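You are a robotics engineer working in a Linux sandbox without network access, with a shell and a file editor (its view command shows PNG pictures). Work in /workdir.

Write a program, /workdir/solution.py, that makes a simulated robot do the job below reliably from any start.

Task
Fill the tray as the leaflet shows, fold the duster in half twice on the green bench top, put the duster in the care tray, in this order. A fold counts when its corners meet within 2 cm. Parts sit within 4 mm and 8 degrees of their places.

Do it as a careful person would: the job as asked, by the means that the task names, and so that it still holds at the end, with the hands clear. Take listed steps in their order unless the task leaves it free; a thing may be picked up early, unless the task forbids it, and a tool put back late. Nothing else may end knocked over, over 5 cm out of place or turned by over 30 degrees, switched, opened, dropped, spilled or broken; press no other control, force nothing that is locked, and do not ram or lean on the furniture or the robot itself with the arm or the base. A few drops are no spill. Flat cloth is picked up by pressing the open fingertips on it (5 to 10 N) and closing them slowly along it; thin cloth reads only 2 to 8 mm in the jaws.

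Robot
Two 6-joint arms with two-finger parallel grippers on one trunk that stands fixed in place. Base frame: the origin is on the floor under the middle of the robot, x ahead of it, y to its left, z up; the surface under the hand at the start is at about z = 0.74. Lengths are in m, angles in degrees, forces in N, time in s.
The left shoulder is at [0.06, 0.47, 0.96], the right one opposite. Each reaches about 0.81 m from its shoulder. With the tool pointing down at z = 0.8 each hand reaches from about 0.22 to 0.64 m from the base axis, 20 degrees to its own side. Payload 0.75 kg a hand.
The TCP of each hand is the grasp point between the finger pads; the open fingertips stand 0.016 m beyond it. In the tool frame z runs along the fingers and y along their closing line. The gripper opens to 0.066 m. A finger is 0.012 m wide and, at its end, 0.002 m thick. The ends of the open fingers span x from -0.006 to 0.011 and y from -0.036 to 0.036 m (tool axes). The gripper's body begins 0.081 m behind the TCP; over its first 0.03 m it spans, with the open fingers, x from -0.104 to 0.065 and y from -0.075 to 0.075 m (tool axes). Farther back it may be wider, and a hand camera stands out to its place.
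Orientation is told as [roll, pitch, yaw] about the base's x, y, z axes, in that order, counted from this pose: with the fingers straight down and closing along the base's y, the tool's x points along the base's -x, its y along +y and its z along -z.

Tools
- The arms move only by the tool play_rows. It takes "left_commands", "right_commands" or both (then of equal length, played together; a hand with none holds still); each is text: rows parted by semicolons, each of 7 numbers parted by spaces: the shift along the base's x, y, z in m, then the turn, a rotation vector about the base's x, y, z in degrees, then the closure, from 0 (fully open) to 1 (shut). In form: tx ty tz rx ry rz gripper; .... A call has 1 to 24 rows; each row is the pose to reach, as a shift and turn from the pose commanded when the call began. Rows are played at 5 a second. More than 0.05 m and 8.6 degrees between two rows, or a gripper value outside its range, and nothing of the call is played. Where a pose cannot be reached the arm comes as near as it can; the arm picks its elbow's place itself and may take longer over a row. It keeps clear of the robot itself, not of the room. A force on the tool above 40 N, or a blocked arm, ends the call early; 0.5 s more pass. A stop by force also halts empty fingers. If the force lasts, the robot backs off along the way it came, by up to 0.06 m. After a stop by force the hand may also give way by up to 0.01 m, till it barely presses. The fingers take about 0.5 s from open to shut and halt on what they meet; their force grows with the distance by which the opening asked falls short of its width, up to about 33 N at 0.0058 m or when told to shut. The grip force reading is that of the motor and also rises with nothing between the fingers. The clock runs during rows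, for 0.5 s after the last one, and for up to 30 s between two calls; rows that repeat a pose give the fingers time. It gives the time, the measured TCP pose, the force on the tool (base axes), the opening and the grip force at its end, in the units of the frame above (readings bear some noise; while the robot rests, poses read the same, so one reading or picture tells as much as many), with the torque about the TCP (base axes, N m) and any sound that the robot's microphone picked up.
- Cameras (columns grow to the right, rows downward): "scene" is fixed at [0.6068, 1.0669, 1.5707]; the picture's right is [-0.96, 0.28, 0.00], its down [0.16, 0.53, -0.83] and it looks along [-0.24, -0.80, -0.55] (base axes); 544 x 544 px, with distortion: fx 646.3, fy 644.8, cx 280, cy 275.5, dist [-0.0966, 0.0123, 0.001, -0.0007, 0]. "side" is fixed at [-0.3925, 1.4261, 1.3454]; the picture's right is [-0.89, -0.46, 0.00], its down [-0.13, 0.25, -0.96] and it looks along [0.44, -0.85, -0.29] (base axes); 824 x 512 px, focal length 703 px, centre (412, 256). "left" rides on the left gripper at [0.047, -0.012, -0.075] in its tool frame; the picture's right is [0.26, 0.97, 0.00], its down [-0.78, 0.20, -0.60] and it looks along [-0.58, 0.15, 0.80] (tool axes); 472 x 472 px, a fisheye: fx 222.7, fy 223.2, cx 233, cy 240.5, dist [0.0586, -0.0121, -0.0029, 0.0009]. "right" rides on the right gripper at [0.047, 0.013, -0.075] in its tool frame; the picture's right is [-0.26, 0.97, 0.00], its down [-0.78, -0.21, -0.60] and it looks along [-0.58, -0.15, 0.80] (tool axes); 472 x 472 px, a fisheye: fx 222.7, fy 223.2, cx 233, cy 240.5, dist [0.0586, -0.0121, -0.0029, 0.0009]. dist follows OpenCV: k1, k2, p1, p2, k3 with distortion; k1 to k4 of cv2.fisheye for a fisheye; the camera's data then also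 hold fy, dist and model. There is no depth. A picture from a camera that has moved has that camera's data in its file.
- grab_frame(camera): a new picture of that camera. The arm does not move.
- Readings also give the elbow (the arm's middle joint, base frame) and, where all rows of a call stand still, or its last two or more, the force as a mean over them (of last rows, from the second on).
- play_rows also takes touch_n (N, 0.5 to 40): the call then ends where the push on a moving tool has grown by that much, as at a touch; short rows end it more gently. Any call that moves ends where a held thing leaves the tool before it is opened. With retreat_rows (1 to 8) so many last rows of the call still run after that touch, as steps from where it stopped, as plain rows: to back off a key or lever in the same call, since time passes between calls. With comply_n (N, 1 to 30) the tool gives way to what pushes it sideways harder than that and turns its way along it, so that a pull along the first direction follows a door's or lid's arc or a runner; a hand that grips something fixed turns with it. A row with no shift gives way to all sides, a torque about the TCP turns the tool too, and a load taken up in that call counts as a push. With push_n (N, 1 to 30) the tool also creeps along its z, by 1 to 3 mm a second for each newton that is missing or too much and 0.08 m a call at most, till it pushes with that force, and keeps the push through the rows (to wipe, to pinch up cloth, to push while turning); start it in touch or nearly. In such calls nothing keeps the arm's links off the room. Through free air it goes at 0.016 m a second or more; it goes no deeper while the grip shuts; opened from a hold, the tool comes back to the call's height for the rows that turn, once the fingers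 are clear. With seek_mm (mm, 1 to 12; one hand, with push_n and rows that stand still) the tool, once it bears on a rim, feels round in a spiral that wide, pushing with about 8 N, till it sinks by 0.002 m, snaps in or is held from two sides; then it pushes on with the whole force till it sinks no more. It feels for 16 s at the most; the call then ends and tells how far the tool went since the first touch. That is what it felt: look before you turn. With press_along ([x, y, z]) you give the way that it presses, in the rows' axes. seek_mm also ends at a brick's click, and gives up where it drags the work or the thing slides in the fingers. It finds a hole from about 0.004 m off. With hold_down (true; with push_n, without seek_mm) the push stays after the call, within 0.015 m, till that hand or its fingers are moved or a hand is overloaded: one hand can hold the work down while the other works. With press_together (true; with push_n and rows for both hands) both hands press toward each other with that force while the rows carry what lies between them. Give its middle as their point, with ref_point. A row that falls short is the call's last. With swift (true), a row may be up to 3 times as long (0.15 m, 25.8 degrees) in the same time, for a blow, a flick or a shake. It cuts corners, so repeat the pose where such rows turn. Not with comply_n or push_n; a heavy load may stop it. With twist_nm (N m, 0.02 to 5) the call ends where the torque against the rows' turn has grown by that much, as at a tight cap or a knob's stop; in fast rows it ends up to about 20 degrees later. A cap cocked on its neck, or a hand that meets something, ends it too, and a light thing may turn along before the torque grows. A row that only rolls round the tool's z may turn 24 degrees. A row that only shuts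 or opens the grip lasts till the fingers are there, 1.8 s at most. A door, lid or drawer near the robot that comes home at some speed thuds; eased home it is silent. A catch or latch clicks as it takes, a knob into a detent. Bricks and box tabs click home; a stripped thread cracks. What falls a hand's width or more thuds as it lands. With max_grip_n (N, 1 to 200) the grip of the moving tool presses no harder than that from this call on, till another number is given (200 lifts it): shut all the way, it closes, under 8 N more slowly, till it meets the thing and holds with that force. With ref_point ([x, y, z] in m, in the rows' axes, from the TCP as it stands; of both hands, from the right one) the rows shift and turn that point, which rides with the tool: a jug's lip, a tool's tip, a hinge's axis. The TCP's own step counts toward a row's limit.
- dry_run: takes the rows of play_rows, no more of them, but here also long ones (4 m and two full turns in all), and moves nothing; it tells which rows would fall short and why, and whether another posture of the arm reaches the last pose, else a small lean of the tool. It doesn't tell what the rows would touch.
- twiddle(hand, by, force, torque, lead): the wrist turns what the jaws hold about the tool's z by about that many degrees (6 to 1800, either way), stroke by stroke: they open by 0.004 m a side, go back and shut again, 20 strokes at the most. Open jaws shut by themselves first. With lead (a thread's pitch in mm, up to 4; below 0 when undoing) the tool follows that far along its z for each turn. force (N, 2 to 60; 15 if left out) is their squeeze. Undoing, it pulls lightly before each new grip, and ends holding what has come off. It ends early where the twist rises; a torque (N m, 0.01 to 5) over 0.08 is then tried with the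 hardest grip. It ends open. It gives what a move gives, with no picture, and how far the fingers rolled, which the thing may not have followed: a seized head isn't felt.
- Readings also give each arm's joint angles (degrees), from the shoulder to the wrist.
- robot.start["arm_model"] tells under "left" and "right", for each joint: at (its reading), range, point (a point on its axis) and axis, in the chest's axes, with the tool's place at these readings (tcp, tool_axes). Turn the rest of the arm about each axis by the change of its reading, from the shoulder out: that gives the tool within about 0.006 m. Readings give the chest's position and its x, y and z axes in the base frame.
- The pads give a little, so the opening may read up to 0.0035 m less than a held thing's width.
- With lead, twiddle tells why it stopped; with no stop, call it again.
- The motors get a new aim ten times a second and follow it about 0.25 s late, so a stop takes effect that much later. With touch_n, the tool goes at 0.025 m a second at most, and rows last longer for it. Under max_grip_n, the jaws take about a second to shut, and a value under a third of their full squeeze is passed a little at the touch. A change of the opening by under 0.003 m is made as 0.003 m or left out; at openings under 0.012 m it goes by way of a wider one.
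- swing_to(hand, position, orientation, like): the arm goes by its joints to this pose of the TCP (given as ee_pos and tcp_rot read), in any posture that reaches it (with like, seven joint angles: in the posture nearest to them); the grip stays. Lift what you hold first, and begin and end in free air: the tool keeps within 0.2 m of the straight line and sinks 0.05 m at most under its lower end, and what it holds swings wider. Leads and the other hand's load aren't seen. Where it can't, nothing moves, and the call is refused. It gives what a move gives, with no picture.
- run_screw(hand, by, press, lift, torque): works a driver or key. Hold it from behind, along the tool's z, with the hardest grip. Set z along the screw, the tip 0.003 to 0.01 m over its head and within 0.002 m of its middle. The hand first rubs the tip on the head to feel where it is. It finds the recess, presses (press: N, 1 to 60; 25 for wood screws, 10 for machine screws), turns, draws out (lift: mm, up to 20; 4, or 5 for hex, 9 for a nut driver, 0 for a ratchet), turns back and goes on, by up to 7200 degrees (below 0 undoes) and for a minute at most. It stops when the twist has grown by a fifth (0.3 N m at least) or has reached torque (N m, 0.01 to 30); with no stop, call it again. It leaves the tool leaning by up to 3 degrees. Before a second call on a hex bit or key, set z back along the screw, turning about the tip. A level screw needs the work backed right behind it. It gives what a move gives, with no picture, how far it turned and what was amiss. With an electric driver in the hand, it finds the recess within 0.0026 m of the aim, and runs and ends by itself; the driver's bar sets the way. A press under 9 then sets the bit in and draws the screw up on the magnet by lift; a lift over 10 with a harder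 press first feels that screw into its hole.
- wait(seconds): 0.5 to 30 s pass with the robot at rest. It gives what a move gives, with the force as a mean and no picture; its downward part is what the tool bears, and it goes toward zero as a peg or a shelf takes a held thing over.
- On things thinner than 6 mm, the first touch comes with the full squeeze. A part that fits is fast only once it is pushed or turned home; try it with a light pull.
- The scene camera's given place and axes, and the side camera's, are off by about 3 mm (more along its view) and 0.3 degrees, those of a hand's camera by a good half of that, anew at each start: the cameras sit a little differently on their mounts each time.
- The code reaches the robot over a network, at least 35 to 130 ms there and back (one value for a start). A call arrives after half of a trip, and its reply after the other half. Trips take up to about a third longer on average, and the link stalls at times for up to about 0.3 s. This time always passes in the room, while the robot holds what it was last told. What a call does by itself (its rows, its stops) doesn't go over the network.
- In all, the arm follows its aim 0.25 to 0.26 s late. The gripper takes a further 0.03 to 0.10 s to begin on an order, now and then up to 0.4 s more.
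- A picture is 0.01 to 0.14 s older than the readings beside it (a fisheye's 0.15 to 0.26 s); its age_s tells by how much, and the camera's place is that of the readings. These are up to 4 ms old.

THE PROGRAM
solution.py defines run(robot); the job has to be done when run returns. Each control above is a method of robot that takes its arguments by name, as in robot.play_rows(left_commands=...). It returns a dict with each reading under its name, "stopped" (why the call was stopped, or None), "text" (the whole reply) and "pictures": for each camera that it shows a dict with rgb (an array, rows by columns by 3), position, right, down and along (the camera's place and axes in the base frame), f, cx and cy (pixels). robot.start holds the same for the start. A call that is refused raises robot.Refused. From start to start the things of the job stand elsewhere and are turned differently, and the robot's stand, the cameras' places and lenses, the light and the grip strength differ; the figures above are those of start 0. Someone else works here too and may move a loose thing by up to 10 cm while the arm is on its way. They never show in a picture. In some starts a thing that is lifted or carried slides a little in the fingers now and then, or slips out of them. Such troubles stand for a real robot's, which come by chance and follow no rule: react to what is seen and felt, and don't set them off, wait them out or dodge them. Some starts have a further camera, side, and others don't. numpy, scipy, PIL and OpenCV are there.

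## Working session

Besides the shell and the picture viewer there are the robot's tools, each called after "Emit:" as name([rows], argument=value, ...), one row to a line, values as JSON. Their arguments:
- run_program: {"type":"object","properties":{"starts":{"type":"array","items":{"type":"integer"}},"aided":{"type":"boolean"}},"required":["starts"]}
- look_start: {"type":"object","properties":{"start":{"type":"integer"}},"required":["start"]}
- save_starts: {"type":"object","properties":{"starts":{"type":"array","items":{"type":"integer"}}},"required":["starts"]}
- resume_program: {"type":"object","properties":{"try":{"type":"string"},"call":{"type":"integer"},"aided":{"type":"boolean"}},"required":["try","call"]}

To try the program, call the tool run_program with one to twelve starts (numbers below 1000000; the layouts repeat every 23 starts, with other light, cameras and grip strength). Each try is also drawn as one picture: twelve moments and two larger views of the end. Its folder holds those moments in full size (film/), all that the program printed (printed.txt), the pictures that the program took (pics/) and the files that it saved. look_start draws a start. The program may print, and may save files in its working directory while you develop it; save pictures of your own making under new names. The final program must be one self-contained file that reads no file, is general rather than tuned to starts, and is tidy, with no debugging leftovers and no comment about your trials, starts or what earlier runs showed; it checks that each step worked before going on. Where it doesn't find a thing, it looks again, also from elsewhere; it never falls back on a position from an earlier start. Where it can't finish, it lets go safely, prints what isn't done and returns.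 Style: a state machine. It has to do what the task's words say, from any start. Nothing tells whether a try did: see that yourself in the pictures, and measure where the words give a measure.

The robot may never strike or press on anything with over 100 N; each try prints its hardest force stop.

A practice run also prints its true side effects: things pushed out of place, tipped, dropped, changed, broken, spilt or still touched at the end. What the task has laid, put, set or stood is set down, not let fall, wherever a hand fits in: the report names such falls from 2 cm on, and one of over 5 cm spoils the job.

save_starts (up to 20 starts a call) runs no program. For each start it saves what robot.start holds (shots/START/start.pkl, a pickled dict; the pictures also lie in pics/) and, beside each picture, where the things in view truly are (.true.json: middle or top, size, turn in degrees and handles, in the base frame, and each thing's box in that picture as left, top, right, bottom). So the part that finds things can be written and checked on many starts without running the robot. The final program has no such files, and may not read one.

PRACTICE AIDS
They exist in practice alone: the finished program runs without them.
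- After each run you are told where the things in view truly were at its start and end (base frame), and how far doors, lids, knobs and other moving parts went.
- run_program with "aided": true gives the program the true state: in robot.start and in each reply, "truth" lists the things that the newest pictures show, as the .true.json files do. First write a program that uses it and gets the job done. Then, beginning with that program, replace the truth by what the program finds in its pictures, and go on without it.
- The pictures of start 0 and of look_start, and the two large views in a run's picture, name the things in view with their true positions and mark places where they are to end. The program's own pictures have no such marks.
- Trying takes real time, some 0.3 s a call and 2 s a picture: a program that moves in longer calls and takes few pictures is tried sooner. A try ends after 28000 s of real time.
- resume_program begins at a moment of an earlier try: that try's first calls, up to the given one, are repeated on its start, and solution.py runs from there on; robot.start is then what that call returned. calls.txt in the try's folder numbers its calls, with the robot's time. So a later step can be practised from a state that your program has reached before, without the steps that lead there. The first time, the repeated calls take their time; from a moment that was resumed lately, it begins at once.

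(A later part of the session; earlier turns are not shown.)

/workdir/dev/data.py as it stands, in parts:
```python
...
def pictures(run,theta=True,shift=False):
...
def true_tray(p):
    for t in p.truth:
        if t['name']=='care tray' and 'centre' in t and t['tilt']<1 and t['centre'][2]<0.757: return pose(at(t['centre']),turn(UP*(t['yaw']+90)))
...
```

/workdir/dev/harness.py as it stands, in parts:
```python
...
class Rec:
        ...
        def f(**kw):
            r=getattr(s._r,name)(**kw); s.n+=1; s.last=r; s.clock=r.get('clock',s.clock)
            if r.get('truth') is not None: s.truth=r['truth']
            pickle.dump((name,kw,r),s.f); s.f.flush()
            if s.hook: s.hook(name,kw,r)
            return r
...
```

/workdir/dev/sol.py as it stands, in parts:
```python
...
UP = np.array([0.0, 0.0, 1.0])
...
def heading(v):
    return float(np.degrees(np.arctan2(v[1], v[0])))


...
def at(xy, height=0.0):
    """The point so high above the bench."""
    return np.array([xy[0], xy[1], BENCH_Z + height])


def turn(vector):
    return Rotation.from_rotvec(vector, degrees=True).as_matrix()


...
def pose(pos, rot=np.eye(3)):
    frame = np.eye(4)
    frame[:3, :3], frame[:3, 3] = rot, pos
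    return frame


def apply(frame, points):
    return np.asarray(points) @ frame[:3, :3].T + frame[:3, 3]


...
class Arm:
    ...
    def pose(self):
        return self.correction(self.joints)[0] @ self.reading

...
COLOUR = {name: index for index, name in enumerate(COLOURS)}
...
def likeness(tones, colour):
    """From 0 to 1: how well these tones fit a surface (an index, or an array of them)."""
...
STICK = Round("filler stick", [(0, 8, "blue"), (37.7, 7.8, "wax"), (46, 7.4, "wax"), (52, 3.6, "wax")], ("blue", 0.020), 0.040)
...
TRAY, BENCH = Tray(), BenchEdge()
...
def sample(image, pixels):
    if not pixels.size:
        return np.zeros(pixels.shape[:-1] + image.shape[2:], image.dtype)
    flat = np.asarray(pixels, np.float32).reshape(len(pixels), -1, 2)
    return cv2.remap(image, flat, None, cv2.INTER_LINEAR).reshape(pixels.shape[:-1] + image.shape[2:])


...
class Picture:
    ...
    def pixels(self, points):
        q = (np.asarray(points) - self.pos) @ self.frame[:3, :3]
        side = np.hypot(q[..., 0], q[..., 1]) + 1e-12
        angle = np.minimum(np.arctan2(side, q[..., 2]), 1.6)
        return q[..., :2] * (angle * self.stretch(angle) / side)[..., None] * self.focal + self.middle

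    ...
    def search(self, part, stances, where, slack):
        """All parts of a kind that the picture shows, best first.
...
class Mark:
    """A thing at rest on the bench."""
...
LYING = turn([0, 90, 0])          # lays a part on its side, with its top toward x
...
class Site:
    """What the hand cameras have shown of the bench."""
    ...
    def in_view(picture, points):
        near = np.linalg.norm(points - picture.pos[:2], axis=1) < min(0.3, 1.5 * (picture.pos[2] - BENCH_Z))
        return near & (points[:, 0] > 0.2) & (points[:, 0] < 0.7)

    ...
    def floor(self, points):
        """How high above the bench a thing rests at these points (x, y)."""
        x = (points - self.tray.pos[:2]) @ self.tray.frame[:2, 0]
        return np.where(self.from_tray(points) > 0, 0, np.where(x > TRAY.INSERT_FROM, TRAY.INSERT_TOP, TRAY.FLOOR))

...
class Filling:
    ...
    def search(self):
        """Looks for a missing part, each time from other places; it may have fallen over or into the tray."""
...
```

```bash
cd /workdir; cat src/s5_cloth.py
```

```text
class Folding:
    """Spreads the duster, folds it and puts it into the tray.

    Limp cloth is laid flat by drawing it up over the bench's front edge; spreading and both folds make use of that."""

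    # The fingertips' ways for laying the hanging duster down: x from the front edge, and height.
    # They differ by whether it was nearly flat, and by whether it is to lie beyond the hands.
    LAYS = {(False, False): [(-0.03, 0.33), (-0.03, 0.215), (0.08, 0.195), (0.2, 0.09), (0.27, 0.03), (0.305, 0.008)],
            (False, True): [(0.34, 0.32), (0.345, 0.29), (0.29, 0.25), (0.2, 0.175), (0.11, 0.085), (0.055, 0.03), (0.028, 0.008)],
            (True, False): [(-0.03, 0.33), (-0.03, 0.17), (0.07, 0.16), (0.18, 0.08), (0.245, 0.025), (0.275, 0.008)],
            (True, True): [(0.34, 0.32), (0.345, 0.265), (0.24, 0.195), (0.16, 0.12), (0.09, 0.04), (0.06, 0.008)]}
    FOLDS = [((0.014, 0.014), (15, 15), 10), ((0.010, 0.016), (22, 36), 18)]   # each hand's inset and lean; the push
    GAPE = 0.019                  # the most by which the corners may seem to be apart

    def __init__(self, body, site):
        self.body, self.site, self.hands = body, site, Handling(body)
        self.left, self.right = body.arms
        self.outline = self.spot = None
        self.edges = []           # sightings of the bench's front edge
        self.plan = None          # what the next state is to work on
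        self.held = []            # where the hands let go of the duster after the last hang
        self.smoothed = self.hangs = self.reviews = 0
        self.folds = 0
        self.facing = 0.0         # the heading of the last crease's side
        self.random = np.random.default_rng(0)

    @property
    def front(self):
        """The x of the bench's front edge."""
        return float(np.median(self.edges))

    @property
    def place(self):
        """The middle of the spot where the duster is spread."""
        tray = apply(self.site.tray.frame, np.array([[1, 1, 0], [-1, 1, 0]]) * np.r_[TRAY.HALF, 0])
        return at((self.front + 0.03 + SIDE / 2, max(0.0, tray[:, 1].max() + SIDE / 2 + 0.05)))

    @property
    def nearly_flat(self):
        return self.outline.area > 0.6 * SIDE ** 2

    def both(self):
        return zip(self.body.arms, (1, -1))

    @staticmethod
    def leaning(arm, pos, yaw, least=0):
        """The fingertips at pos, leaning away from the shoulder as far as the reach asks."""
        poses = [over(pos, yaw, lean, arm.azimuth(pos)) for lean in range(least, 81, 2)]
        return next((hand for hand in poses if arm.stretch(hand) < arm.LONGEST - 0.005), poses[-1])

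    @staticmethod
    def level(arm, pos, closing, least=0):
        """A pose with both fingertips on the bench at pos and the closing line near a heading; None if out of reach."""
        azimuth = arm.azimuth(pos)
        side = wrap(closing - 90 - azimuth, 180)
        for share in (1, 0.8, 0.6, 0.4, 0.2, 0):
            for lean in range(least, int(25 + 20 * (1 - share * abs(side) / 90)), 2):
                hand = over(pos, azimuth + share * side, lean)
                if arm.reaches(hand) and arm.reaches(shifted(hand, UP * 0.06)):
                    return hand
        return None

    def find_front(self):
        """Has both hands look down on the bench's front edge."""
        for x, yaw in ((0.3, 10), (0.35, 40), (0.27, -20), (0.4, 0)):
            self.body.go({arm: [raised(arm.pose, 0.15), (tool(at((x, 0.17 * side), 0.2), -yaw * side), FULL_OPEN)] for arm, side in self.both()}, rest=2)
            self.edges += [x for arm in self.body.arms for x in [self.body.picture(arm).find_bench_edge()] if x is not None]
            if len(self.edges) > 1:
                return
        raise Setback("the bench's edge was not found")

    def look(self):
        """Looks the duster over from above with both hands, till its whole outline is known."""
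        body, pictures, spot = self.body, [], self.spot
        if spot is None:
            seen = self.site.CELLS[self.site.yellow]
            spot = np.median(seen, axis=0) if len(seen) else (0.45, 0.1)
        for attempt, yaw in enumerate((80, 50, 85, 20, 80)):
            middle = at((np.clip(spot[0], 0.32, 0.52), np.clip(spot[1], -0.3, 0.3)), 0.26)
            body.go({arm: [raised(arm.pose, 0.12), (self.leaning(arm, middle + [0, 0.12 * side, 0], -yaw * side, 16), FULL_OPEN)]
                     for arm, side in self.both()}, rest=2)
            pictures += [body.picture(arm) for arm in body.arms]
            self.outline = outline = Outline(pictures)
            if not outline.found:
                spot = (0.42, 0.25 * (-1) ** attempt)
            elif len(outline.unseen):
                spot = (outline.middle + outline.unseen.mean(axis=0)) / 2
            else:
                break
        if not outline.found:
            raise Setback("the duster was not found on the bench")
        self.spot = outline.middle
        return outline

    def spread(self):
        """Looks how the duster lies and chooses the next step to get it flat."""
        if not self.edges:
            self.find_front()
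        self.folds = 0
        outline = self.look()
        askew = wrap(heading(outline.corners[1] - outline.corners[0]), 90)
        if outline.area > 0.9 * SIDE ** 2 and outline.stray < 0.02 and abs(askew) < 25 and dist(outline.middle, self.place) < 0.07:
            if outline.sides.min() > 0.281 and outline.stray < 0.012 and np.ptp(outline.diagonals) < 0.006 and outline.diagonals.min() > 0.402:
                return State.FOLD
            if outline.sides.min() > (0.255, 0.274, 0.278, 1)[self.smoothed]:
                return State.SMOOTH
        self.smoothed, self.hangs = 0, self.hangs + 1
        tips = [tip for tip in outline.tips() if tip.pos[0] > self.front - 0.005]
        return (self.hangs < 7 and self.choose_pair(tips)) or self.choose_tip(tips)

    def choose_pair(self, tips):
        """Plans to hang the duster by the two tips that are most likely neighbouring corners, and not by the same two again."""
        chance = {tip: (tip.odds + 0.08) * self.random.uniform(0.7, 1) for tip in tips}
        again = {tip: any(dist(tip.pos, spot) < 0.08 for spot in self.held) for tip in tips}
        flat, across = self.nearly_flat, 0.5 if self.outline.area < 0.4 * SIDE ** 2 else 0
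        pairs = [(chance[a] * chance[b] * np.interp(dist(a.pos, b.pos) / SIDE, [0.45, 0.85, 1.05, 1.15], [0, 1, 1, across])
                  * (0.03 if again[a] and again[b] else 1), a, b) for a in tips for b in tips if 20 < heading(a.pos - b.pos) < 160]
        for worth, a, b in sorted(pairs, key=lambda pair: -pair[0]):
            for lean in (0, 12, 24) if worth > (0.002 if flat else 0.015) else ():
                pinches = {self.left: self.corner_pinch(self.left, a, b, lean), self.right: self.corner_pinch(self.right, b, a, lean)}
                if all(pinches.values()) and not clash(*(hand for hand, _ in pinches.values())):
                    whole = self.outline.bow(a, b) < 0.015 and 0.9 < dist(a.pos, b.pos) / SIDE < 1.05
                    beyond = np.cross(self.outline.middle - b.pos, unit(a.pos - b.pos))[2] > 0.04
                    self.plan = pinches, SIDE - 0.02 if flat else SIDE - 0.075 if whole else 0.32, beyond
                    return State.HANG
        return None

    def corner_pinch(self, arm, tip, other, lean):
        """The pose for a pinch at a tip, and the turn that leaves it untwisted on the way to the other; None if out of reach.

        A crumpled duster opens best if held right at its edge. On a nearly flat one the ridge is to run toward
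        the other hand: it then hangs without a hem, and flaps fall open."""
        half = np.sign(wrap(tip.inward - heading(other.pos - tip.pos))) * min(tip.angles[1] / 2, 45)
        edge, flank = tip.inward - half, tip.inward + half
        closing, across = (flank, edge) if self.nearly_flat else (edge, flank)
        spot = tip.pos + (0.029 * along(closing) + 0.0115 * along(across) if abs(half) > 32 else 0.028 * along(tip.inward))
        hand = self.level(arm, spot, closing if abs(half) > 32 else tip.inward, lean)
        return None if hand is None or spot[0] < self.front + 0.012 else (hand, wrap(-90 * np.sign(arm.shoulder[1]) - edge))

    def choose_tip(self, tips):
        """Plans to drag the duster by one tip."""
        singles = [((tip.odds + 0.05) * self.random.uniform(0.6, 1) * (tilt(hand) - 80), arm, hand) for arm in self.body.arms for tip in tips
                   for hand in [self.level(arm, tip.pos + 0.026 * along(tip.inward), tip.inward)] if hand is not None]
        if not singles:
            raise Setback("the duster is out of reach")
        self.plan = max(singles, key=lambda single: single[0])[1:]
        return State.DRAG

    def take(self, hands, opening, push=Handling.PUSH):
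        for arm in self.body.arms:
            if arm not in hands:
                self.body.park(arm)
        self.body.go({arm: [raised(arm.pose, 0.12), (shifted(hand, UP * 0.09), opening)] for arm, hand in hands.items()})
        self.hands.pinch(hands, opening, push)

    def draw_out(self, arm):
        """Lets the duster hang from one hand and lays it along the bench."""
        self.spot, self.held, self.hangs, side = self.place, [], 0, np.sign(arm.shoulder[1])
        course = [(-0.13, 0.42), (-0.13, 0.42), (-0.13, 0.38), (-0.06, 0.23), (0.05, 0.09), (0.16 + 0.04 * side, 0.02)]
        spots = [at(self.spot + [-0.03, side * y, 0], height) for y, height in course]
        first = fingertips(arm) + UP * np.clip(BENCH_Z + 0.3 - arm.pos[2], 0, 0.2)
        self.body.move({arm: [self.leaning(arm, first, heading(arm.pose[:3, 1]) - 90)]
                        + [self.leaning(arm, spot, arm.azimuth(spot)) for spot in spots]}, step=0.03, rest=1)
        self.hands.release([arm])

    def drag(self):
        arm, hand = self.plan
        self.take({arm: hand}, 0.04, 9)
        self.draw_out(arm)
        return State.SPREAD

    def hang(self):
        """Lets the duster hang from both hands, stretches it, and lays it down on the side of the hands where it lay."""
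        (pinches, most, beyond), arms = self.plan, self.body.arms
        self.take({arm: pinches[arm][0] for arm in arms}, 0.042, 10 if self.nearly_flat else 8)
        self.spot = self.place
        across = fingertips(self.left) - fingertips(self.right)
        start, span, turned = fingertips(self.right) + across / 2, dist(across[:2], 0), wrap(90 - heading(across))
        first = {arm: arm.azimuth(arm.pos) + wrap(heading(arm.pose[:3, 1]) - 90 - arm.azimuth(arm.pos)) for arm in arms}
        last = {arm: side * np.clip(side * (first[arm] + pinches[arm][1]), -92, 15) for arm, side in self.both()}

        def paths(course):
            for lean in (0, 12, 24, 36):
                ways = {arm: [self.leaning(arm, middle + side * span / 2 * along(90 - turned * (1 - share)), first[arm] + share * (last[arm] - first[arm]), lean)
                              for middle, share in course] for arm, side in self.both()}
                if not any(map(clash, *ways.values())):
                    break
            return ways

        span = min(span, most)
        top = at((self.front + (0.2 if beyond else 0.08), self.spot[1]), 0.33)
        self.hands.carry(paths([(start + UP * 0.12, 0)] + [(at(start, 0.26) * (1 - s) + top * s, s) for s in (0.25, 0.5, 0.75, 1)]), step=0.03)
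        span = self.hands.stretch(most)
        self.spot = self.spot + [0, max(0, span - 0.26) / 2, 0]
        lay = paths([(at((self.front + x, self.spot[1]), height), 1) for x, height in self.LAYS[self.nearly_flat, beyond]])
        flat = {arm: self.level(arm, apply(lay[arm][-1], FINGERTIPS[:3, 3]), last[arm] + 90) for arm in arms}
        flat = {arm: lay[arm][-1] if hand is None or dist(offset(hand, lay[arm][-1])[3:], 0) > 45 else hand for arm, hand in flat.items()}
        self.hands.carry(lay if clash(*flat.values()) else {arm: lay[arm][:-1] + [flat[arm]] for arm in arms}, step=0.025)
        self.held = [fingertips(arm) for arm in arms]
        self.hands.level(arms, 6)
        outward = {arm: np.array([-1 if beyond else 1, side, 0]) for arm, side in self.both()}
        closing = {arm: unit(arm.pose[:3, 1] * [1, 1, 0]) for arm in arms}
        self.hands.stroke(arms, 0.05, 6, {arm: 0.022 * closing[arm] * np.sign(closing[arm] @ outward[arm]) for arm in arms})
        self.hands.lift(arms, 0.06)
        return State.SPREAD

    def smooth(self):
        """Draws out a short side or the shorter diagonal, since only a true square folds with its corners together."""
        outline, self.smoothed = self.outline, self.smoothed + 1
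        ends = outline.points[outline.diagonals.argmin()::2]
        lack = min(0.413, outline.diagonals.max() + 0.004 * (np.ptp(outline.diagonals) < 0.006)) - outline.diagonals.min()
        if 0.29 - outline.sides.min() > max(lack, 0.008):
            ends, lack = np.roll(outline.points, -outline.sides.argmin(), axis=0)[:2], 0.29 - outline.sides.min()
        spots = [end + 0.03 * unit(outline.middle - end) for end in ends]
        spots = min(spots, spots[::-1], key=lambda pair: max(dist(arm.shoulder, spot) for arm, spot in zip(self.body.arms, pair)))
        options = [{arm: self.leaning(arm, spot, arm.azimuth(spot), lean) for arm, spot in zip(self.body.arms, spots)} for lean in (10, 25, 40)]
        self.hands.draw_apart(next((hands for hands in options if not clash(*hands.values())), options[-1]), min(lack, 0.03))
        return State.SPREAD

    def slide(self):
        """Turns the folded duster and takes it to its place."""
        middle = self.outline.middle
        arm = self.left if middle[1] > -0.03 else self.right
        self.body.park(self.body.other(arm))
        self.spot, self.facing = self.place + [0.01, 0, 0], self.facing + self.plan
        self.hands.slide(arm, middle, self.spot, self.plan)
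        return State.REVIEW

    def abreast(self, span, leans, course):
        """Paths for the hands side by side, facing each other. The course gives x from the front edge, height and most pitch."""
        def hand(arm, side, lean, x, height, most):
            spot = at((self.front + x, self.place[1] + side * span / 2), height)
            poses = [pose(spot, turn([0, pitch, 0])) @ over(np.zeros(3), -90 * side, lean) for pitch in range(most, -1, -5)]
            return next((frame for frame in poses if arm.bends_to(frame)), poses[-1])

        return {arm: [hand(arm, side, lean, *point) for point in course] for (arm, side), lean in zip(self.both(), leans)}

    def fold(self):
        """Lifts the duster by its middle line, so that the halves hang together, and lays both the same way."""
        body, hands, arms = self.body, self.hands, self.body.arms
        insets, leans, push = self.FOLDS[self.folds]
        sides = {arm: self.outline.side(90 * side) for arm, side in self.both()}
        body.go({arm: [over((a + b) / 2 + UP * 0.13, heading(b - a) + 90, lean - 5)] for (arm, (a, b)), lean in zip(sides.items(), leans)}, rest=2)
        close = {arm: Outline([body.picture(arm)]) for arm in arms}
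        frames = [close[arm].measure(*sides[arm]) if close[arm].found else None for arm in arms]
        if any(frame is None for frame in frames):
            raise Setback("the duster no longer lies as it did")
        if self.folds:
            frames[1] = frames[0] @ pose([0, apply(inverse(frames[0]), frames[1][:3, 3])[1], 0], turn(UP * 180))
        hands.pinch({arm: over(apply(frame, [0, inset, 0]), heading(frame[:3, 1]), lean)
                     for arm, frame, inset, lean in zip(arms, frames, insets, leans)}, FULL_OPEN, push, neat=True)
        span = dist(fingertips(self.left), fingertips(self.right))
        hands.carry({arm: [shifted(arm.pose, UP * 0.12)] for arm in arms})
        hands.carry(self.abreast(span, leans, [(0.08, 0.16, 0)]), step=0.025)
        span = hands.stretch(span if self.folds else SIDE - sum(insets) + 0.004)
        course = [(-0.03, 0.16, 10), (-0.03, 0.075, 15), (0.03, 0.07, 25), (0.09, 0.05, 35), (0.145, 0.02, 35), (0.17, 0.008, 35), (0.18, 0.003, 35)]
        hands.carry(self.abreast(span, leans, course), step=0.018)
        hands.release(arms, 0.022, np.array([1.3, 0, 0]))
        self.folds, self.facing, self.spot = self.folds + 1, 0.0, at((self.front + 0.13, self.place[1]))
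        self.held, self.hangs, self.smoothed, self.reviews = [], 0, 0, 0
        return State.REVIEW

    def peel(self):
        """Takes the top layer of a badly folded duster by its open corner and shakes the folds out."""
        start, end = self.outline.side(self.facing + 180)
        corner = start if self.folds == 2 else max(start, end, key=lambda point: point[1])
        inward = heading(self.outline.middle - corner)
        self.folds, hand = 0, self.level(self.left, corner + 0.03 * along(inward), inward)
        if hand is not None:
            self.take({self.left: hand}, 0.036, 9)
            self.draw_out(self.left)
        return State.SPREAD

    def review(self):
        """Looks whether the last fold is good, and what comes next."""
        outline, self.reviews = self.look(), self.reviews + 1
        misfit = outline.misfit(SIDE / self.folds, SIDE / 2)
        if misfit > 0.06:
            return State.SPREAD
        if self.reviews > 5 or (self.folds == 1 and misfit > (0.0145 if self.reviews == 1 else 0.022)):
            return State.PEEL
        start, end = outline.side(self.facing)
        self.facing = heading(end - start) - 90
        if self.folds == 2 and outline.gape(self.facing) > self.GAPE:
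            return State.PEEL
        self.plan = np.clip(wrap((-90 if self.folds == 1 else 0) - self.facing), -105, 105)
        if abs(self.plan) > 18 or dist(outline.middle, self.place) > 0.07:
            return State.SLIDE
        return State.FOLD if self.folds == 1 else State.STOW

    def stow(self):
        """Takes the folded duster by its closed corner, which ties all layers, and draws it into the tray."""
        body, site, arm = self.body, self.site, self.right
        body.park(self.left)
        site.view_tray()
        corner = self.outline.side(self.facing)[0]
        inward = unit(self.outline.middle - corner)
        yaw = heading(inward) - 90
        body.travel(arm, over(corner + 0.028 * inward + UP * 0.14, yaw, 10))
        close = Outline([body.picture(arm)])
        if not close.found or np.linalg.norm(close.ring - corner[:2], axis=1).min() > 0.02 or dist(close.middle, self.outline.middle) > 0.03:
            raise Setback("the duster no longer lies as it did")
        self.take({arm: over(corner + 0.028 * inward, yaw, 15)}, 0.05)
        course = [(-0.088, 0.205, 0.075), (-0.088, 0.145, 0.075), (-0.058, 0.075, 0.06), (-0.026, 0.002, 0.04), (-0.003, -0.048, 0.02), (0.007, -0.063, 0.008)]
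        site.stowed = True
        self.hands.carry({arm: [over(fingertips(arm) + UP * 0.035, yaw, 15)] + [site.tray.frame @ over(spot, 35, 15) for spot in course]}, step=0.018)
        self.hands.release([arm], 0.03)
        return State.CONFIRM

    def confirm(self):
        """Looks whether the duster lies in the tray, still folded."""
        site = self.site
        self.body.park(self.left)
        self.outline = outline = Outline([site.view_tray(-0.06, yaw) for yaw in (20, -15)], TRAY.FLOOR)
        if not outline.found or site.from_tray(outline.ring).min() > 0:
            site.stowed = False
            return State.REVIEW if self.folds else State.SPREAD
        x, y = ((outline.ring - site.tray.pos[:2]) @ site.tray.frame[:2, :2]).T
        inside = x.max() < TRAY.INSERT_FROM + 0.005 and x.min() > -TRAY.HALF[0] and np.abs(y).max() < TRAY.HALF[1]
        folded = self.folds == 2 and outline.misfit(SIDE / 2, SIDE / 2) < 0.035 and outline.gape(heading(site.tray.frame[:3, 0])) < self.GAPE + 0.006
        return State.INSPECT if inside and folded else State.UNPACK

    def unpack(self):
        """Takes a duster that came to lie badly out of the tray again."""
        arm, site, cells = self.right, self.site, self.outline.GRID[self.outline.mask > 0]
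        wanted = apply(site.tray.frame, [-0.06, 0.02, 0])
        spot = cells[np.linalg.norm(cells - wanted, axis=1).argmin()]
        spot = at(spot + 0.02 * unit(self.outline.middle - spot), TRAY.FLOOR)
        self.folds = 0
        self.take({arm: self.leaning(arm, spot, arm.azimuth(spot))}, 0.04)
        self.draw_out(arm)
        site.stowed = False
        return State.SPREAD

    def recover(self):
        """After a setback: lays down what the hands have lifted, clears them, and starts from a new look."""
        body = self.body
        holding = [arm for arm in body.arms if self.hands.holds(arm) and arm.aim_width == 0]
        if any(fingertips(arm)[2] > BENCH_Z + 0.05 or fingertips(arm)[0] < self.front + 0.02 for arm in holding):
            ahead = max(0.0, self.front + 0.1 - min(fingertips(arm)[0] for arm in body.arms))
            body.move({arm: [raised(arm.pose, 0.16), shifted(raised(arm.pose, 0.16), [ahead, 0, 0])] for arm in body.arms}, step=0.03)
            body.grip({body.other(holding[0]): FULL_OPEN}, rest=2)
            body.park(body.other(holding[0]))
            self.folds = 0
            self.draw_out(holding[0])
        elif holding:
            body.shift({arm: [UP * (BENCH_Z + 0.012 - fingertips(arm)[2])] * 2 for arm in holding})
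        body.grip({arm: FULL_OPEN for arm in body.arms}, rest=2)
        body.move({arm: [raised(arm.pose, 0.15)] for arm in body.arms}, step=0.025)
        return State.CONFIRM if self.site.stowed else State.REVIEW if self.folds else State.SPREAD
```

```bash
cd /workdir/dev; for f in ev.py cx.py cy.py e34.py rz.py use.sh build.sh t54.py sm.py ed.py; do echo "=== $f"; cat $f; done
```

```text
=== ev.py
"""runs the real program, with a log (log.txt) of states and stops"""
import sol
from sol import *
from harness import *
np.set_printoptions(precision=1,suppress=True,linewidth=200)
K=np.r_[[1e3]*3,1,1,1]
LOG=None
def log(*a): print('%d %.0f'%(REC.n,REC.clock),*a,file=LOG,flush=True)
def spy(cls,name,say):
    f=getattr(cls,name)
    def g(self,*a,**k):
        r=f(self,*a,**k); t=say(self,r,*a,**k)
        if t: log('  ',name,t)
        return r
    setattr(cls,name,g)
def prepare(robot):
    global LOG,REC
    LOG=open('log.txt','w'); REC=Rec(robot); job=Job(REC)
    def hook(n,k,r):
        if r.get('stopped'): log('     stop',r['stopped'][:110])
        if 'seek_mm' in k: log('     seek',[v for q,v in r.items() if 'went' in q])
    REC.hook=hook
    job.handlers0=dict(job.handlers)
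    for s,h in list(job.handlers.items()):
        def g(s=s,h=h):
            log(s.name)
            try: return getattr(h.__self__,h.__name__)() if hasattr(h,'__self__') else h()
            except Setback as e: log('SETBACK',str(e)[:150]); raise
        g.__self__=h.__self__; job.handlers[s]=g
    spy(Body,'come_down',lambda s,r,arm,T,**k:str(offset(T,arm.pose)*K))
    spy(Site,'see_load',lambda s,r,p:str(offset(tool([0,0,0]),inverse(s.load.frame))*K))
    spy(Filling,'choose',lambda s,r:r is State.PICK and '%s %s %s yaw %.0f lean %.0f %s'%(s.part.name,s.arm.side,s.mark.pos[:2]*1000,heading(s.grasp[:3,1])-90,180-tilt(s.grasp),s.direct))
    spy(Filling,'survey',lambda s,r:' '.join('%s%s%.2f'%(m.shape.name[:2],m.pos[:2]*1000,m.quality) for m in s.site.parts+[s.site.tray]))
    def rel(s,r,width):
        return None
    f0=Body.shift
    def shift(self,steps,**o):
        r=f0(self,steps,**o); st=job.site
        if 'touch_n' in o and st.load and st.tray_seen is not None: log('   in pocket',apply(inverse(st.tray_seen@TRAY.seat(st.filled)),st.load.pose[:3,3])*1000)
        return r
    Body.shift=shift
    spy(Filling,'is_seated',lambda s,r,*a:str(r))
    return job
def run(robot):
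    job=prepare(robot); job.run(); log('END',job.site.filled,time.process_time())
=== cx.py
"""cloth experiments: survey, parts cleared away with the truth"""
import ev, traceback
from ev import *
from data import NAME
def corners():
    d=ev.REC.thing('duster'); return np.array(d[0]['own_corners']) if d else None
def dus(tag,job=None,cam=None):
    if cam: job.body.call('grab_frame',camera=cam)
    d=ev.REC.thing('duster')
    log('  TRUE',tag,d and (' '.join('(%d %d %d)'%tuple(x) for x in corners()*1000),d[0]['lies_open'],d[0]['top_z']))
def clear(job):
    b=job.body
    for rnd in range(3):
        job.body.call('grab_frame',camera='scene')
        T=[t for t in (ev.REC.start['truth'] if rnd==0 else [])+ev.REC.truth if t['name'] in NAME and abs(t['centre'][1])<0.45+0.2*(rnd==0) and t['centre'][2]>0.73]; P=[]
        for t in T[::-1]:
            if all(dist(t['centre'],u['centre'])>0.01 for u in P): P.append(t)
        for k,t in enumerate(sorted(P,key=lambda t:-t['foot_top_z'][1])):
            p=at(t['centre'],NAME[t['name']].grip-0.005 if t['foot_top_z'][1]-t['foot_top_z'][0]>0.9*NAME[t['name']].height else 0.017); arm=b.left if p[1]>-0.03 else b.right; b.park(b.other(arm)); s=np.sign(arm.shoulder[1])
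            h=job.folding.leaning(arm,p,arm.azimuth(p)+45*rnd*(-1)**rnd*0.7)
            b.move({arm:[raised(arm.pose,0.14),(raised(h,0.13),FULL_OPEN),h]},step=0.049,rest=1); b.grip({arm:0})
            b.move({arm:[raised(h,0.15),tool([0.3+0.05*k,0.75*s,0.88]),tool([0.3+0.05*k,0.75*s,0.8])]},step=0.049); b.grip({arm:FULL_OPEN},rest=0)
    job.site.parts=[]
def begin(robot):
    job=prepare(robot); job.handlers[State.SURVEY](); clear(job); log('place',job.folding.place*1000)
    def say(s,o,*a):
        c,st=o.quad(); dus('look')
        return 'area %.2f stray %.0f quad %s'%(o.area/SIDE**2,st*1000,(c[:,:2]*1000).ravel())
    spy(Folding,'look',say)
    spy(Folding,'pinch',lambda s,r,arm,*a,**k:'%s %.1f'%(arm.side,arm.width*1000))
    spy(Folding,'spread',lambda s,r:' '.join('%s%s'%(a.side,h[:2,3]*1000) for a,h in s.grasps.items()))
    return job
def flatten(job,n=14):
    state=State.SPREAD
    for _ in range(n):
        try: state=job.handlers[state]()
        except Setback as e:
            job.folding.release(job.body.arms); state=State.SPREAD
        if state is State.FOLD: return True
def crumple(job):
    f=job.folding; b=job.body; r=f.random; o=f.outline
    for _ in range(200):
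        p=at(o.middle[:2]+r.uniform(-0.12,0.12,2)); h=f.level(b.left,p,r.uniform(0,180))
        if o.covers(p) and h is not None: break
    f.grasps={b.left:h}
    try:
        f.take(); q=at((r.uniform(0.38,0.5),r.uniform(0.0,0.25)))
        b.move({b.left:[f.leaning(b.left,x,0) for x in (p+UP*0.3,q+UP*0.33,q+UP*0.12)]})
    except Setback: pass
    f.release([b.left]); o.middle=q
def run(robot):
    job=begin(robot); job.folding.random=np.random.default_rng(int(abs(robot.start['left_ee_pos'][0])*1e4))
    for k in range(2):
        log('FLAT',flatten(job))
        if k==0: crumple(job)
=== cy.py
"""the real program with a log of the cloth steps"""
from cx import *
import pickle,os
def gaps(c): 
    if c is None: return '-'
    return ' '.join('%d%d:%.0f'%(i,j,dist(c[i],c[j])*1e3) for i in range(4) for j in range(i) if dist(c[i],c[j])<0.1)
def spies(job):
    f=job.folding; L,R=job.body.arms
    def say(s,o,*a):
        dus('look')
        return 'area %.2f stray %.0f fit %.0f sides %s diag %s front %.0f quad %s GAPS %s'%(o.area/SIDE**2,o.stray*1000,1000*o.misfit(SIDE/max(s.folds,1),SIDE/(2 if s.folds else 1)),(o.sides*1e3).round(),(o.diagonals*1e3).round(),s.front*1e3,(o.corners[:,:2]*1000).round().ravel(),gaps(corners()))
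    spy(Folding,'look',say)
    def pin(s,r,hands,*a,**k):
        dus('pinched',job,'scene')
        return ' '.join('%s %.1f %s'%(x.side,x.width*1000,(fingertips(x)*1e3).round()) for x in hands)+' GAPS '+gaps(corners())
    spy(Handling,'pinch',pin)
    def st(s,r,most):
        dus('hanging',job,'scene'); return 'span %.0f of %.0f pull %.1f widths %.1f %.1f GAPS %s'%(r*1e3,most*1e3,(R.force-L.force)[1],L.width*1e3,R.width*1e3,gaps(corners()))
    spy(Handling,'stretch',st)
    spy(Folding,'choose_pair',lambda s,r,t:r and 'most %.0f %s'%(s.plan[1]*1e3,'back' if s.plan[2] else 'forth'))
    spy(Handling,'stroke',lambda s,r,arms,opening,*a:opening==0 and ' '.join('%.1f'%(x.width*1e3) for x in arms))
    spy(Handling,'draw_apart',lambda s,r,h,l:'%.0f'%(l*1e3))
    def conf(s,r): dus('end',job,'scene'); return 'GAPS '+gaps(corners())
    spy(Folding,'confirm',conf)
    p0=Handling.press
    def press(s,hands,*a):
        log('   press',*['%s%.0f/%.0f'%((apply(h,FINGERTIPS[:3,3])[:2]*1e3).round(),heading(h[:3,1])-90,180-tilt(h)) for h in hands.values()]); return p0(s,hands,*a)
    Handling.press=press
    r0=Handling.release
    def release(s,arms,*a):
        if len(arms)==2: dus('placed',job,'scene'); log('   tips',*[(fingertips(x)*1e3).round() for x in arms],'GAPS',gaps(corners()))
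        return r0(s,arms,*a)
    Handling.release=release
END=[9999]
def go(job,state,n=40,until=()):
    for _ in range(n):
        try: state=job.handlers[state]()
        except Setback as e: state=job.handlers0[state].__self__.recover()
        if state is State.DONE or state in until or (ev.REC.clock>END[0] and state in(State.SPREAD,State.PEEL)): break
    log('END',state); return state
def save(job):
    pickle.dump({a.side:(a.errors,a.camera_shift) for a in job.body.arms},open('cal.pkl','wb')); pickle.dump(job.site.tray.frame,open('tray.pkl','wb')); pickle.dump(job.folding.edges,open('edge.pkl','wb'))
def run(robot):
    job=prepare(robot); spies(job); state=go(job,State.SURVEY,50,[State.SPREAD]); save(job); log('FILLED',job.site.filled)
    if state is State.SPREAD:
        state=go(job,state,30,[State.STOW,State.PEEL])
        if state in (State.STOW,State.PEEL): go(job,State.PEEL,30,[State.PEEL])
=== e34.py
from cy import *
def run(robot):
    job=prepare(robot); spies(job); job.handlers[State.SURVEY](); clear(job); f=job.folding; b=job.body; f.find_front(); save(job); log('front',f.edges); END[0]=900
    rnd=np.random.default_rng(int(abs(robot.start['left_ee_pos'][0])*1e5))
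    f0=Folding.fold
    def fold(s):
        if s.folds:
            Folding.FOLDS[1]=((0.014,0.016),(22,36),[10,18][rnd.integers(2)]); log('   variant',Folding.FOLDS[1])
        return f0(s)
    fold.__name__='fold'; Folding.fold=fold
    def pic(s,r,*a,**k):
        if f.folds: b.call('grab_frame',camera='left'); log('   pic')
    spy(Handling,'stretch',pic); spy(Handling,'pinch',pic)
    spy(Outline,'stack',lambda s,r,fa:'corner %s step %s breadth %.0f'%((r[0][:2]*1e3).round(),(r[1][:2]*1e3).round(),r[2]*1e3))
    state=State.SPREAD
    while ev.REC.clock<END[0]:
        state=go(job,state,60,[State.STOW])
        if state is State.STOW: log('ACCEPT'); state=State.PEEL
=== rz.py
"""resumed cloth experiments"""
from cy import *
from rs import resume
def variant(): return int(os.path.basename(os.getcwd())[:3])-int(open('/workdir/dev/first').read())
def start(robot,run):
    job=resume(robot,run); spies(job); job.site.tray=Mark(TRAY,pickle.load(open(f'/workdir/runs/{run}/tray.pkl','rb'))); job.site.look=lambda *a,**k:None
    f=job.folding; f.edges=pickle.load(open(f'/workdir/runs/{run}/edge.pkl','rb')); f.spot=at((0.42,0))
    for a in job.body.arms:
        if a.width<0.012: a.aim_width=0
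    return job
def here(): return '%s_%s'%(open('/workdir/dev/base').read().strip(),os.path.basename(os.getcwd()).split('_')[1])
def pairs(job,tag,n=110):
    job.body.call('grab_frame',camera='scene'); c=corners()*1e3
    log('  P',tag,*['%d%d%s'%(i,j,(c[i]-c[j]).round().astype(int)) for i in range(4) for j in range(i) if dist(c[i],c[j])<n],'abs',*[q.round().astype(int) for q in c])
=== use.sh
#!/bin/sh
printf "import sys\nsys.path.insert(0,'/workdir/dev')\nfrom $1 import run\n" > /workdir/solution.py
=== build.sh
#!/bin/sh
cd /workdir/src; cat $(LC_ALL=C ls s*.py) > /workdir/dev/sol.py
=== t54.py
"""find_fallen on recorded pictures"""
from data import *
from base import mont,wr
import sys,time
for run,first in (('012_start7',230),('011_start0',275)):
    class B: pass
    site=None; ims=[]
    for p in pictures(run,shift=True):
        if p.i<first or p.i>first+48: continue
        if site is None:
            b=B(); b.arms=(p.arm,p.arm); site=Site(b); site.steps=[4]
        T=[true_tray(p)]
        if T[0] is not None: site.tray=Mark(TRAY,T[0])
        if site.tray is None: continue
        t=[t for t in p.truth if t['name']=='filler stick' and t['centre'][2]<0.76]
        t0=time.time(); f=site.find_fallen(p,STICK)
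        print(run,p.i,p.arm.side,(p.pos*1e3).round(),t and t[0]['centre'],None if f is None else ((apply(f,UP*0.026)*1e3).round(),round(heading(f[:3,2])),round(tilt(f))),'%.1fs'%(time.time()-t0))
=== sm.py
"""sm.py run: one compact line a start"""
import sys,glob,re
for d in sorted(glob.glob('/workdir/runs/%s_*'%sys.argv[1]),key=lambda d:int(d.split('start')[1])):
    out=[]
    for l in open(d+'/log.txt'):
        w=l.split()
        if len(w)<3: continue
        if w[2]=='look': out.append('[%s %s s%s f%s%s]'%(w[0],w[4][1:] if w[4][0]=='0' else w[4],w[6],w[8],(' '+l.split('GAPS')[1].strip()) if prev in('REVIEW',) else ''))
        elif w[2]=='SETBACK': out.append('!'+' '.join(w[3:9]))
        elif w[2]=='FILLED': out=['filled '+w[3]]
        elif w[2]=='pinch' and prev in('FOLD','PEEL'): out.append('w'+'/'.join(w[i+1] for i in range(len(w)) if w[i] in('left','right')))
        elif w[2]=='choose_pair': out.append(w[5][0]+('' if w[4]=='320' else '='))
        elif w[2]=='confirm': out.append(' '.join(w[3:]))
        elif w[2].isupper() and len(w)==3:
            prev=w[2]
            if w[2] not in('SPREAD','REVIEW','SURVEY','HANG'): out.append(w[2])
    print(d.split('_')[1],' '.join(out))
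=== ed.py
"""rep(file, old, new): exact, unique replacement in src"""
def rep(f,old,new):
    p=('/workdir/src/'+f+'.py') if not f.endswith('.py') else f; s=open(p).read()
    assert s.count(old)==1,(f,s.count(old),old[:60])
    open(p,'w').write(s.replace(old,new))
def between(f,a,b,new):
    p=('/workdir/src/'+f+'.py') if not f.endswith('.py') else f; s=open(p).read()
    assert s.count(a)==1,(f,s.count(a),a[:60]); i=s.index(a); j=s.index(b,i+1) if b else len(s)
    open(p,'w').write(s[:i]+new+s[j:])
```

```bash
cd /workdir/dev; cat data.py harness.py rs.py; cat > t55.py <<'E'
from data import *
from base import mont,wr
ims=[]
for p in pictures('011_start0',shift=True):
    if p.i in (294,295,296,299,319,321):
        t=[t for t in p.truth if t['name']=='filler stick']
        print(p.i,p.pos,[(x['centre'],x.get('turn')) for x in t])
        ims.append(p.rgb.astype(np.uint8))
cv2.imwrite('a.png',np.vstack([np.hstack(ims[:3]),np.hstack(ims[3:6])])[...,::-1])
E
python t55.py
```

```text
from sol import *
from harness import *
import base
NAME={'wax tin':TIN,'oil bottle':BOTTLE,'cork sanding block':CORK,'filler stick':STICK}
def pictures(run,theta=True,shift=False):
    st,L=base.load(run) if run.startswith('004') else calls(run)
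    arms={h:Arm(h,st) for h in('left','right')}
    for h,a in arms.items():
        s=Picture(st['pictures'][h],a).camera_shift()
        if shift and s is not None: a.camera_shift=s
    if theta:
        th=pickle.load(open('/workdir/dev/theta.pkl','rb'))
        for h,a in arms.items(): a.errors=th.get((tuple(st['left_ee_pos']),h),a.errors)
    for i,(n,k,r) in enumerate(L):
        if 'left_ee_pos' in r:
            for a in arms.values(): a.read(r)
        if n=='grab_frame' and k['camera'] in arms:
            p=Picture(r['pictures'][k['camera']],arms[k['camera']]); p.truth=r.get('truth'); p.i=i; yield p
def true_parts(p):
    return [(NAME[t['name']],pose(np.array(t['centre'])-UP*NAME[t['name']].height/2)) for t in p.truth if t['name'] in NAME and t['tilt']<2]
def true_tray(p):
    for t in p.truth:
        if t['name']=='care tray' and 'centre' in t and t['tilt']<1 and t['centre'][2]<0.757: return pose(at(t['centre']),turn(UP*(t['yaw']+90)))
def draw(p,fits,k=2,gamma=0.8):
    im=cv2.resize(np.uint8(255*(p.rgb/255)**gamma),None,fx=k,fy=k,interpolation=cv2.INTER_CUBIC)
    for f in fits:
        e=f.shape.edges(apply(inverse(f.frame),p.pos)).moved(f.frame); e=e.only(p.sees(e.points))
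        if not len(e.points): continue
        t,n,ok=p.match(e,2,p.open); u=p.pixels(e.points); ok&=abs(((t-u)*n).sum(1))<1
        for x,o in zip(u,ok): cv2.circle(im,tuple(np.int32((x*k+(k-1)/2)*8)),5+k,(255,0,0) if o else (0,0,255),-1,cv2.LINE_AA,3)
    return im
def crop(p,f,S=300):
    c=apply(f.frame,UP*f.shape.height/2); u=p.pixels(c); h=int(max(f.shape.radius,f.shape.height/2)*1.35/dist(c,p.pos)*230); k=max(2,int(S/2/h))
    im=np.pad(draw(p,[f],k),((h*k,h*k),(h*k,h*k),(0,0))); x,y=np.clip(np.int32(u*k),0,471*k); im=cv2.resize(im[y:y+2*h*k,x:x+2*h*k],(S,S),interpolation=cv2.INTER_AREA)
    cv2.putText(im,f'{p.i} {f.share:.2f} {f.found}',(2,14),0,0.5,(255,0,255),2); return im
import json
def start_pics(n):
    st=pickle.load(open(f'/workdir/shots/{n}/start.pkl','rb'))
    for h in('left','right'):
        a=Arm(h,st); s=Picture(st['pictures'][h],a).camera_shift()
        if s is not None: a.camera_shift=s
        p=Picture(st['pictures'][h],a); p.i=n; p.truth=json.load(open(f'/workdir/shots/{n}/pics/000_{h}.true.json'))['things']; yield p
import pickle, numpy as np, time, glob
class Rec:
    """wraps the robot, records all calls"""
    def __init__(s,robot):
        s._r=robot; s.start=robot.start; s.Refused=robot.Refused; s.truth=robot.start.get('truth'); s.f=open('calls.pkl','wb'); s.n=0; s.clock=robot.start.get('clock',0)
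        pickle.dump(robot.start,s.f); s.hook=None
    def __getattr__(s,name):
        def f(**kw):
            r=getattr(s._r,name)(**kw); s.n+=1; s.last=r; s.clock=r.get('clock',s.clock)
            if r.get('truth') is not None: s.truth=r['truth']
            pickle.dump((name,kw,r),s.f); s.f.flush()
            if s.hook: s.hook(name,kw,r)
            return r
        return f
    def thing(s,n): return [t for t in s.truth if t['name']==n]
def calls(run):
    f=open(glob.glob(f'/workdir/runs/{run}/calls.pkl')[0],'rb'); st=pickle.load(f); L=[]
    try:
        while True: L.append(pickle.load(f))
    except EOFError: pass
    return st,L
"""resumed experiments: the calibration comes from the earlier try"""
from cx import *
import pickle
def resume(robot,run):
    st=calls(run)[0]
    for k in ('arm_model','chest position','chest axes'): robot.start.setdefault(k,st[k])
    job=prepare(robot)
    for h,(e,c) in pickle.load(open(f'/workdir/runs/{run}/cal.pkl','rb')).items():
        a=getattr(job.body,h); a.errors,a.camera_shift=e,c
    return job
class X:
    def __init__(s,robot,run):
        s.job=resume(robot,run); s.b=s.job.body; s.f=s.job.folding; s.L,s.R=s.b.left,s.b.right
    def tr(s,t): dus(t,s.job,'scene'); return corners()
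    def tip(s,arm): return apply(arm.pose,[0.0035,0,TIP])
    def pinch(s,arm,h,w,push=8):
        b=s.b; h=h@pose([-0.0035,0,0])
        b.go({arm:[raised(arm.pose,0.08),(shifted(h,UP*0.04),w)]},rest=1)
        b.come_down(arm,shifted(h,UP*0.014),within=0.0015,tries=3)
        b.shift({arm:[-UP*d for d in np.arange(0.005,0.04,0.005)]},touch_n=4); t0=s.tip(arm); s.even(arm,push)
        for _ in range(3):
            if not b.play({arm:[(arm.reading,x) for x in np.r_[np.arange(arm.width-0.005,0.002,-0.005),0,0]]},push_n=push,press_along=[0,0,-1]): break
        log('pinch',arm.side,'%.1f'%(arm.width*1e3),'aim',apply(h,[0.0035,0,TIP])*1e3,'touch',t0*1e3,'end',s.tip(arm)*1e3)
    def even(s,arm,push):
        b=s.b; out=[]; roll=lambda: np.degrees(np.arcsin(arm.pose[2,1])); step=-roll()
        for _ in range(8):
            ax=unit(np.cross(arm.pose[:3,1],UP))
            b.shift({arm:[np.r_[0,0,0,ax*step]]*3},push_n=push,press_along=[0,0,-1],ref_point=list(arm.pose[:3,2]*TIP))
            u=-(arm.torque@ax)/(max(arm.force[2],3)*(arm.width/2+0.003)); out.append('%.2f:%.2f'%(roll(),u))
            if arm.force[2]<push-2.5: step=0; continue
            if abs(u)<0.4: break
            step=-np.sign(u)*max(0.3,np.sign(u)*roll())
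        log('even',*out)
    def hand(s,arm,p,yaw,lean,toward):
        for l in range(int(lean),80,2):
            h=tool(p,yaw,l,toward)@pose([-0.0035,0,-TIP])
            if arm.reaches(h): break
        return h
    def peek(s,arm,p,d=0.25):
        s.b.go({arm:[raised(arm.pose,0.08),(s.f.view(arm,at(p),d,arm.azimuth(p)),FULL_OPEN)]},rest=2); s.b.picture(arm)
def gaps(c): return ' '.join('%d%d:%.0f'%(i,j,dist(c[i],c[j])*1e3) for i in range(4) for j in range(i) if dist(c[i],c[j])<0.1)
294 [ 0.384  -0.2781  1.0702] [([0.471, -0.46, 0.752], None), ([0.561, -0.469, 0.77], None)]
296 [ 0.338  -0.4951  1.0639] [([0.471, -0.46, 0.752], None), ([0.561, -0.469, 0.77], None)]
299 [ 0.3377 -0.4951  1.0638] [([0.471, -0.46, 0.752], None), ([0.561, -0.469, 0.77], None)]
319 [ 0.4193 -0.2335  1.0705] [([0.471, -0.46, 0.752], None), ([0.561, -0.469, 0.77], None)]
321 [ 0.3549 -0.4381  1.0678] [([0.471, -0.46, 0.752], None), ([0.561, -0.469, 0.77], None)]Traceback (most recent call last):
  File "/workdir/dev/t55.py", line 9, in <module>
    cv2.imwrite('a.png',np.vstack([np.hstack(ims[:3]),np.hstack(ims[3:6])])[...,::-1])
                        ~~~~~~~~~^^^^^^^^^^^^^^^^^^^^^^^^^^^^^^^^^^^^^^^^^^
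    return _nx.concatenate(arrs, 0, dtype=dtype, casting=casting)
           ~~~~~~~~~~~~~~~^^^^^^^^^^^^^^^^^^^^^^^^^^^^^^^^^^^^^^^
ValueError: all the input array dimensions except for the concatenation axis must match exactly, but along dimension 1, the array at index 0 has size 1416 and the array at index 1 has size 944
```

```bash
cd /workdir/dev; cat > t55.py <<'E'
from data import *
ims=[]
for p in pictures('011_start0',shift=True):
    if p.i in (294,296,319,321):
        u=p.pixels(np.array([0.471,-0.46,0.752])).astype(int); h=60
        im=np.pad(p.rgb.astype(np.uint8),((h,h),(h,h),(0,0)))[u[1]:u[1]+2*h,u[0]:u[0]+2*h]
        ims.append(cv2.resize(im,(360,360),interpolation=cv2.INTER_CUBIC))
        b=type('B',(),{})(); b.arms=(p.arm,p.arm); site=Site(b); site.steps=[4]
        T=true_tray(p); site.tray=Mark(TRAY,T)
        lying=[pose(at((0,0),TRAY.FLOOR+STICK.radius),turn(UP*y)@LYING) for y in range(0,360,20)]
        l0=STICK.least; STICK.least=0.1
        fits=p.search(STICK,lying,lambda q: np.linalg.norm(q-[0.471,-0.46],axis=1)<0.05,[0.003,0.005,0.005,8,5,0.01]); STICK.least=l0
        print(p.i,site.in_view(p,np.array([[0.471,-0.46]])),site.floor(np.array([[0.471,-0.46]])),[( (apply(f.frame,UP*0.026)*1e3).round(),round(heading(f.frame[:3,2])),round(f.rate,2),round(f.share,2),f.found) for f in fits])
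cv2.imwrite('a.png',np.hstack(ims)[...,::-1])
E
python t55.py
```

```text
294 [ True] [0.004] [(array([ 471., -459.,  754.]), -2, np.float64(0.24), 0.64, 63), (array([ 456., -480.,  751.]), -88, np.float64(0.18), 0.57, 21)]
296 [ True] [0.004] [(array([ 472., -460.,  753.]), -6, np.float64(0.25), 0.92, 99), (array([ 455., -458.,  752.]), 175, np.float64(0.24), 0.65, 70)]
319 [ True] [0.004] [(array([ 471., -460.,  751.]), -3, np.float64(0.32), 0.89, 96), (array([ 455., -457.,  754.]), 174, np.float64(0.31), 0.71, 77)]
321 [ True] [0.004] [(array([ 470., -460.,  754.]), -6, np.float64(0.15), 0.87, 94), (array([ 453., -477.,  740.]), -91, np.float64(0.16), 0.45, 47)]
```

View /workdir/dev/a.png

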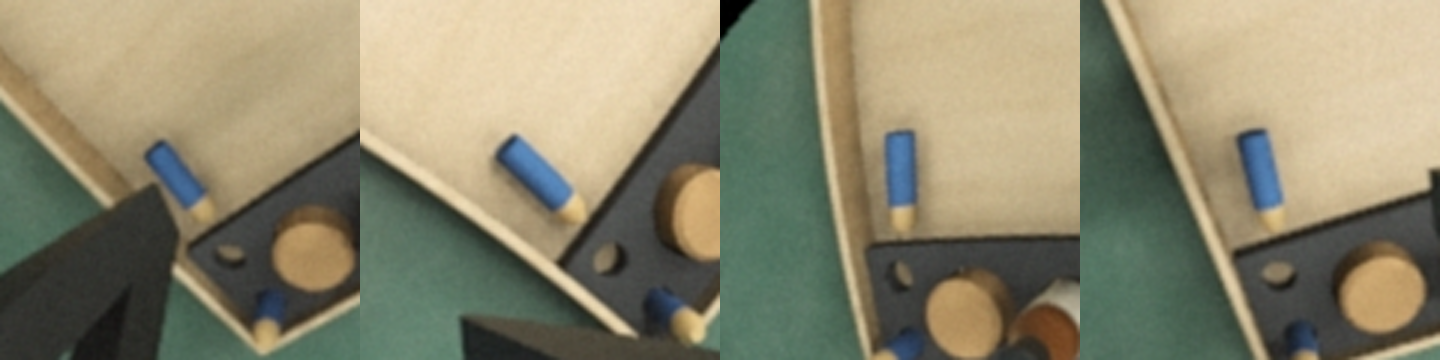

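```bash
cd /workdir/dev; cat > t55.py <<'E'
from data import *
np.set_printoptions(precision=2,suppress=True)
for run,ids,c,d in (('011_start0',(294,296,319,321),[0.471,-0.46,0.752],[1,-0.06,0]),):
  for p in pictures(run,shift=True):
    if p.i in ids:
        pts=np.array(c)+np.outer([-0.02,-0.01,0,0.008,0.017,0.02],d)+UP*0.005
        t=sample(p.tones,p.pixels(pts)); print(p.i,p.arm.bench_tone); print(np.c_[t,likeness(t,COLOUR['blue']),likeness(t,COLOUR['wax'])])
        pts=np.array(c)+np.outer([-0.02,0,0.02],d)+[0,0.015,-0.008]
        t=sample(p.tones,p.pixels(pts)); print(np.c_[t,likeness(t,COLOUR['wood'])])
E
python t55.py
```

```text
294 [-0.22 -0.13  5.03]
[[-0.17  0.47 -0.41  0.92  0.  ]
 [-0.17  0.46 -0.38  0.93  0.  ]
 [-0.18  0.46 -0.33  0.95  0.  ]
 [-0.12  0.43 -0.34  0.86  0.  ]
 [ 0.36 -0.2   0.1   0.    0.97]
 [ 0.37 -0.24  0.07  0.    0.98]]
[[ 0.33 -0.13 -0.03  1.  ]
 [ 0.33 -0.11 -0.01  1.  ]
 [ 0.33 -0.13 -0.03  1.  ]]
296 [-0.22  0.01  4.9 ]
[[-0.16  0.3  -0.06  0.54  0.  ]
 [-0.16  0.31 -0.06  0.58  0.  ]
 [-0.17  0.3  -0.04  0.46  0.  ]
 [-0.15  0.3  -0.04  0.5   0.  ]
 [ 0.34 -0.31  0.38  0.    0.98]
 [ 0.37 -0.38  0.36  0.    0.34]]
[[ 0.31 -0.19  0.45  0.77]
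 [ 0.3  -0.19  0.44  0.75]
 [ 0.33 -0.22  0.36  0.86]]
319 [-0.21 -0.13  5.07]
[[-0.18  0.44 -0.25  0.98  0.  ]
 [-0.19  0.44 -0.22  0.99  0.  ]
 [-0.17  0.44 -0.26  0.98  0.  ]
 [-0.13  0.42 -0.27  0.91  0.  ]
 [ 0.33 -0.2   0.16  0.    1.  ]
 [ 0.35 -0.23  0.13  0.    1.  ]]
[[ 0.3  -0.1   0.14  0.99]
 [ 0.3  -0.1   0.1   0.99]
 [ 0.31 -0.12  0.03  0.98]]
321 [-0.23 -0.13  4.86]
[[-0.17  0.47 -0.14  0.73  0.  ]
 [-0.16  0.45 -0.06  0.56  0.  ]
 [-0.17  0.44 -0.01  0.46  0.  ]
 [-0.12  0.41  0.    0.36  0.  ]
 [ 0.36 -0.22  0.4   0.    0.96]
 [ 0.37 -0.24  0.37  0.    0.98]]
[[ 0.33 -0.08  0.41  1.  ]
 [ 0.32 -0.07  0.42  1.  ]
 [ 0.33 -0.1   0.35  1.  ]]
```

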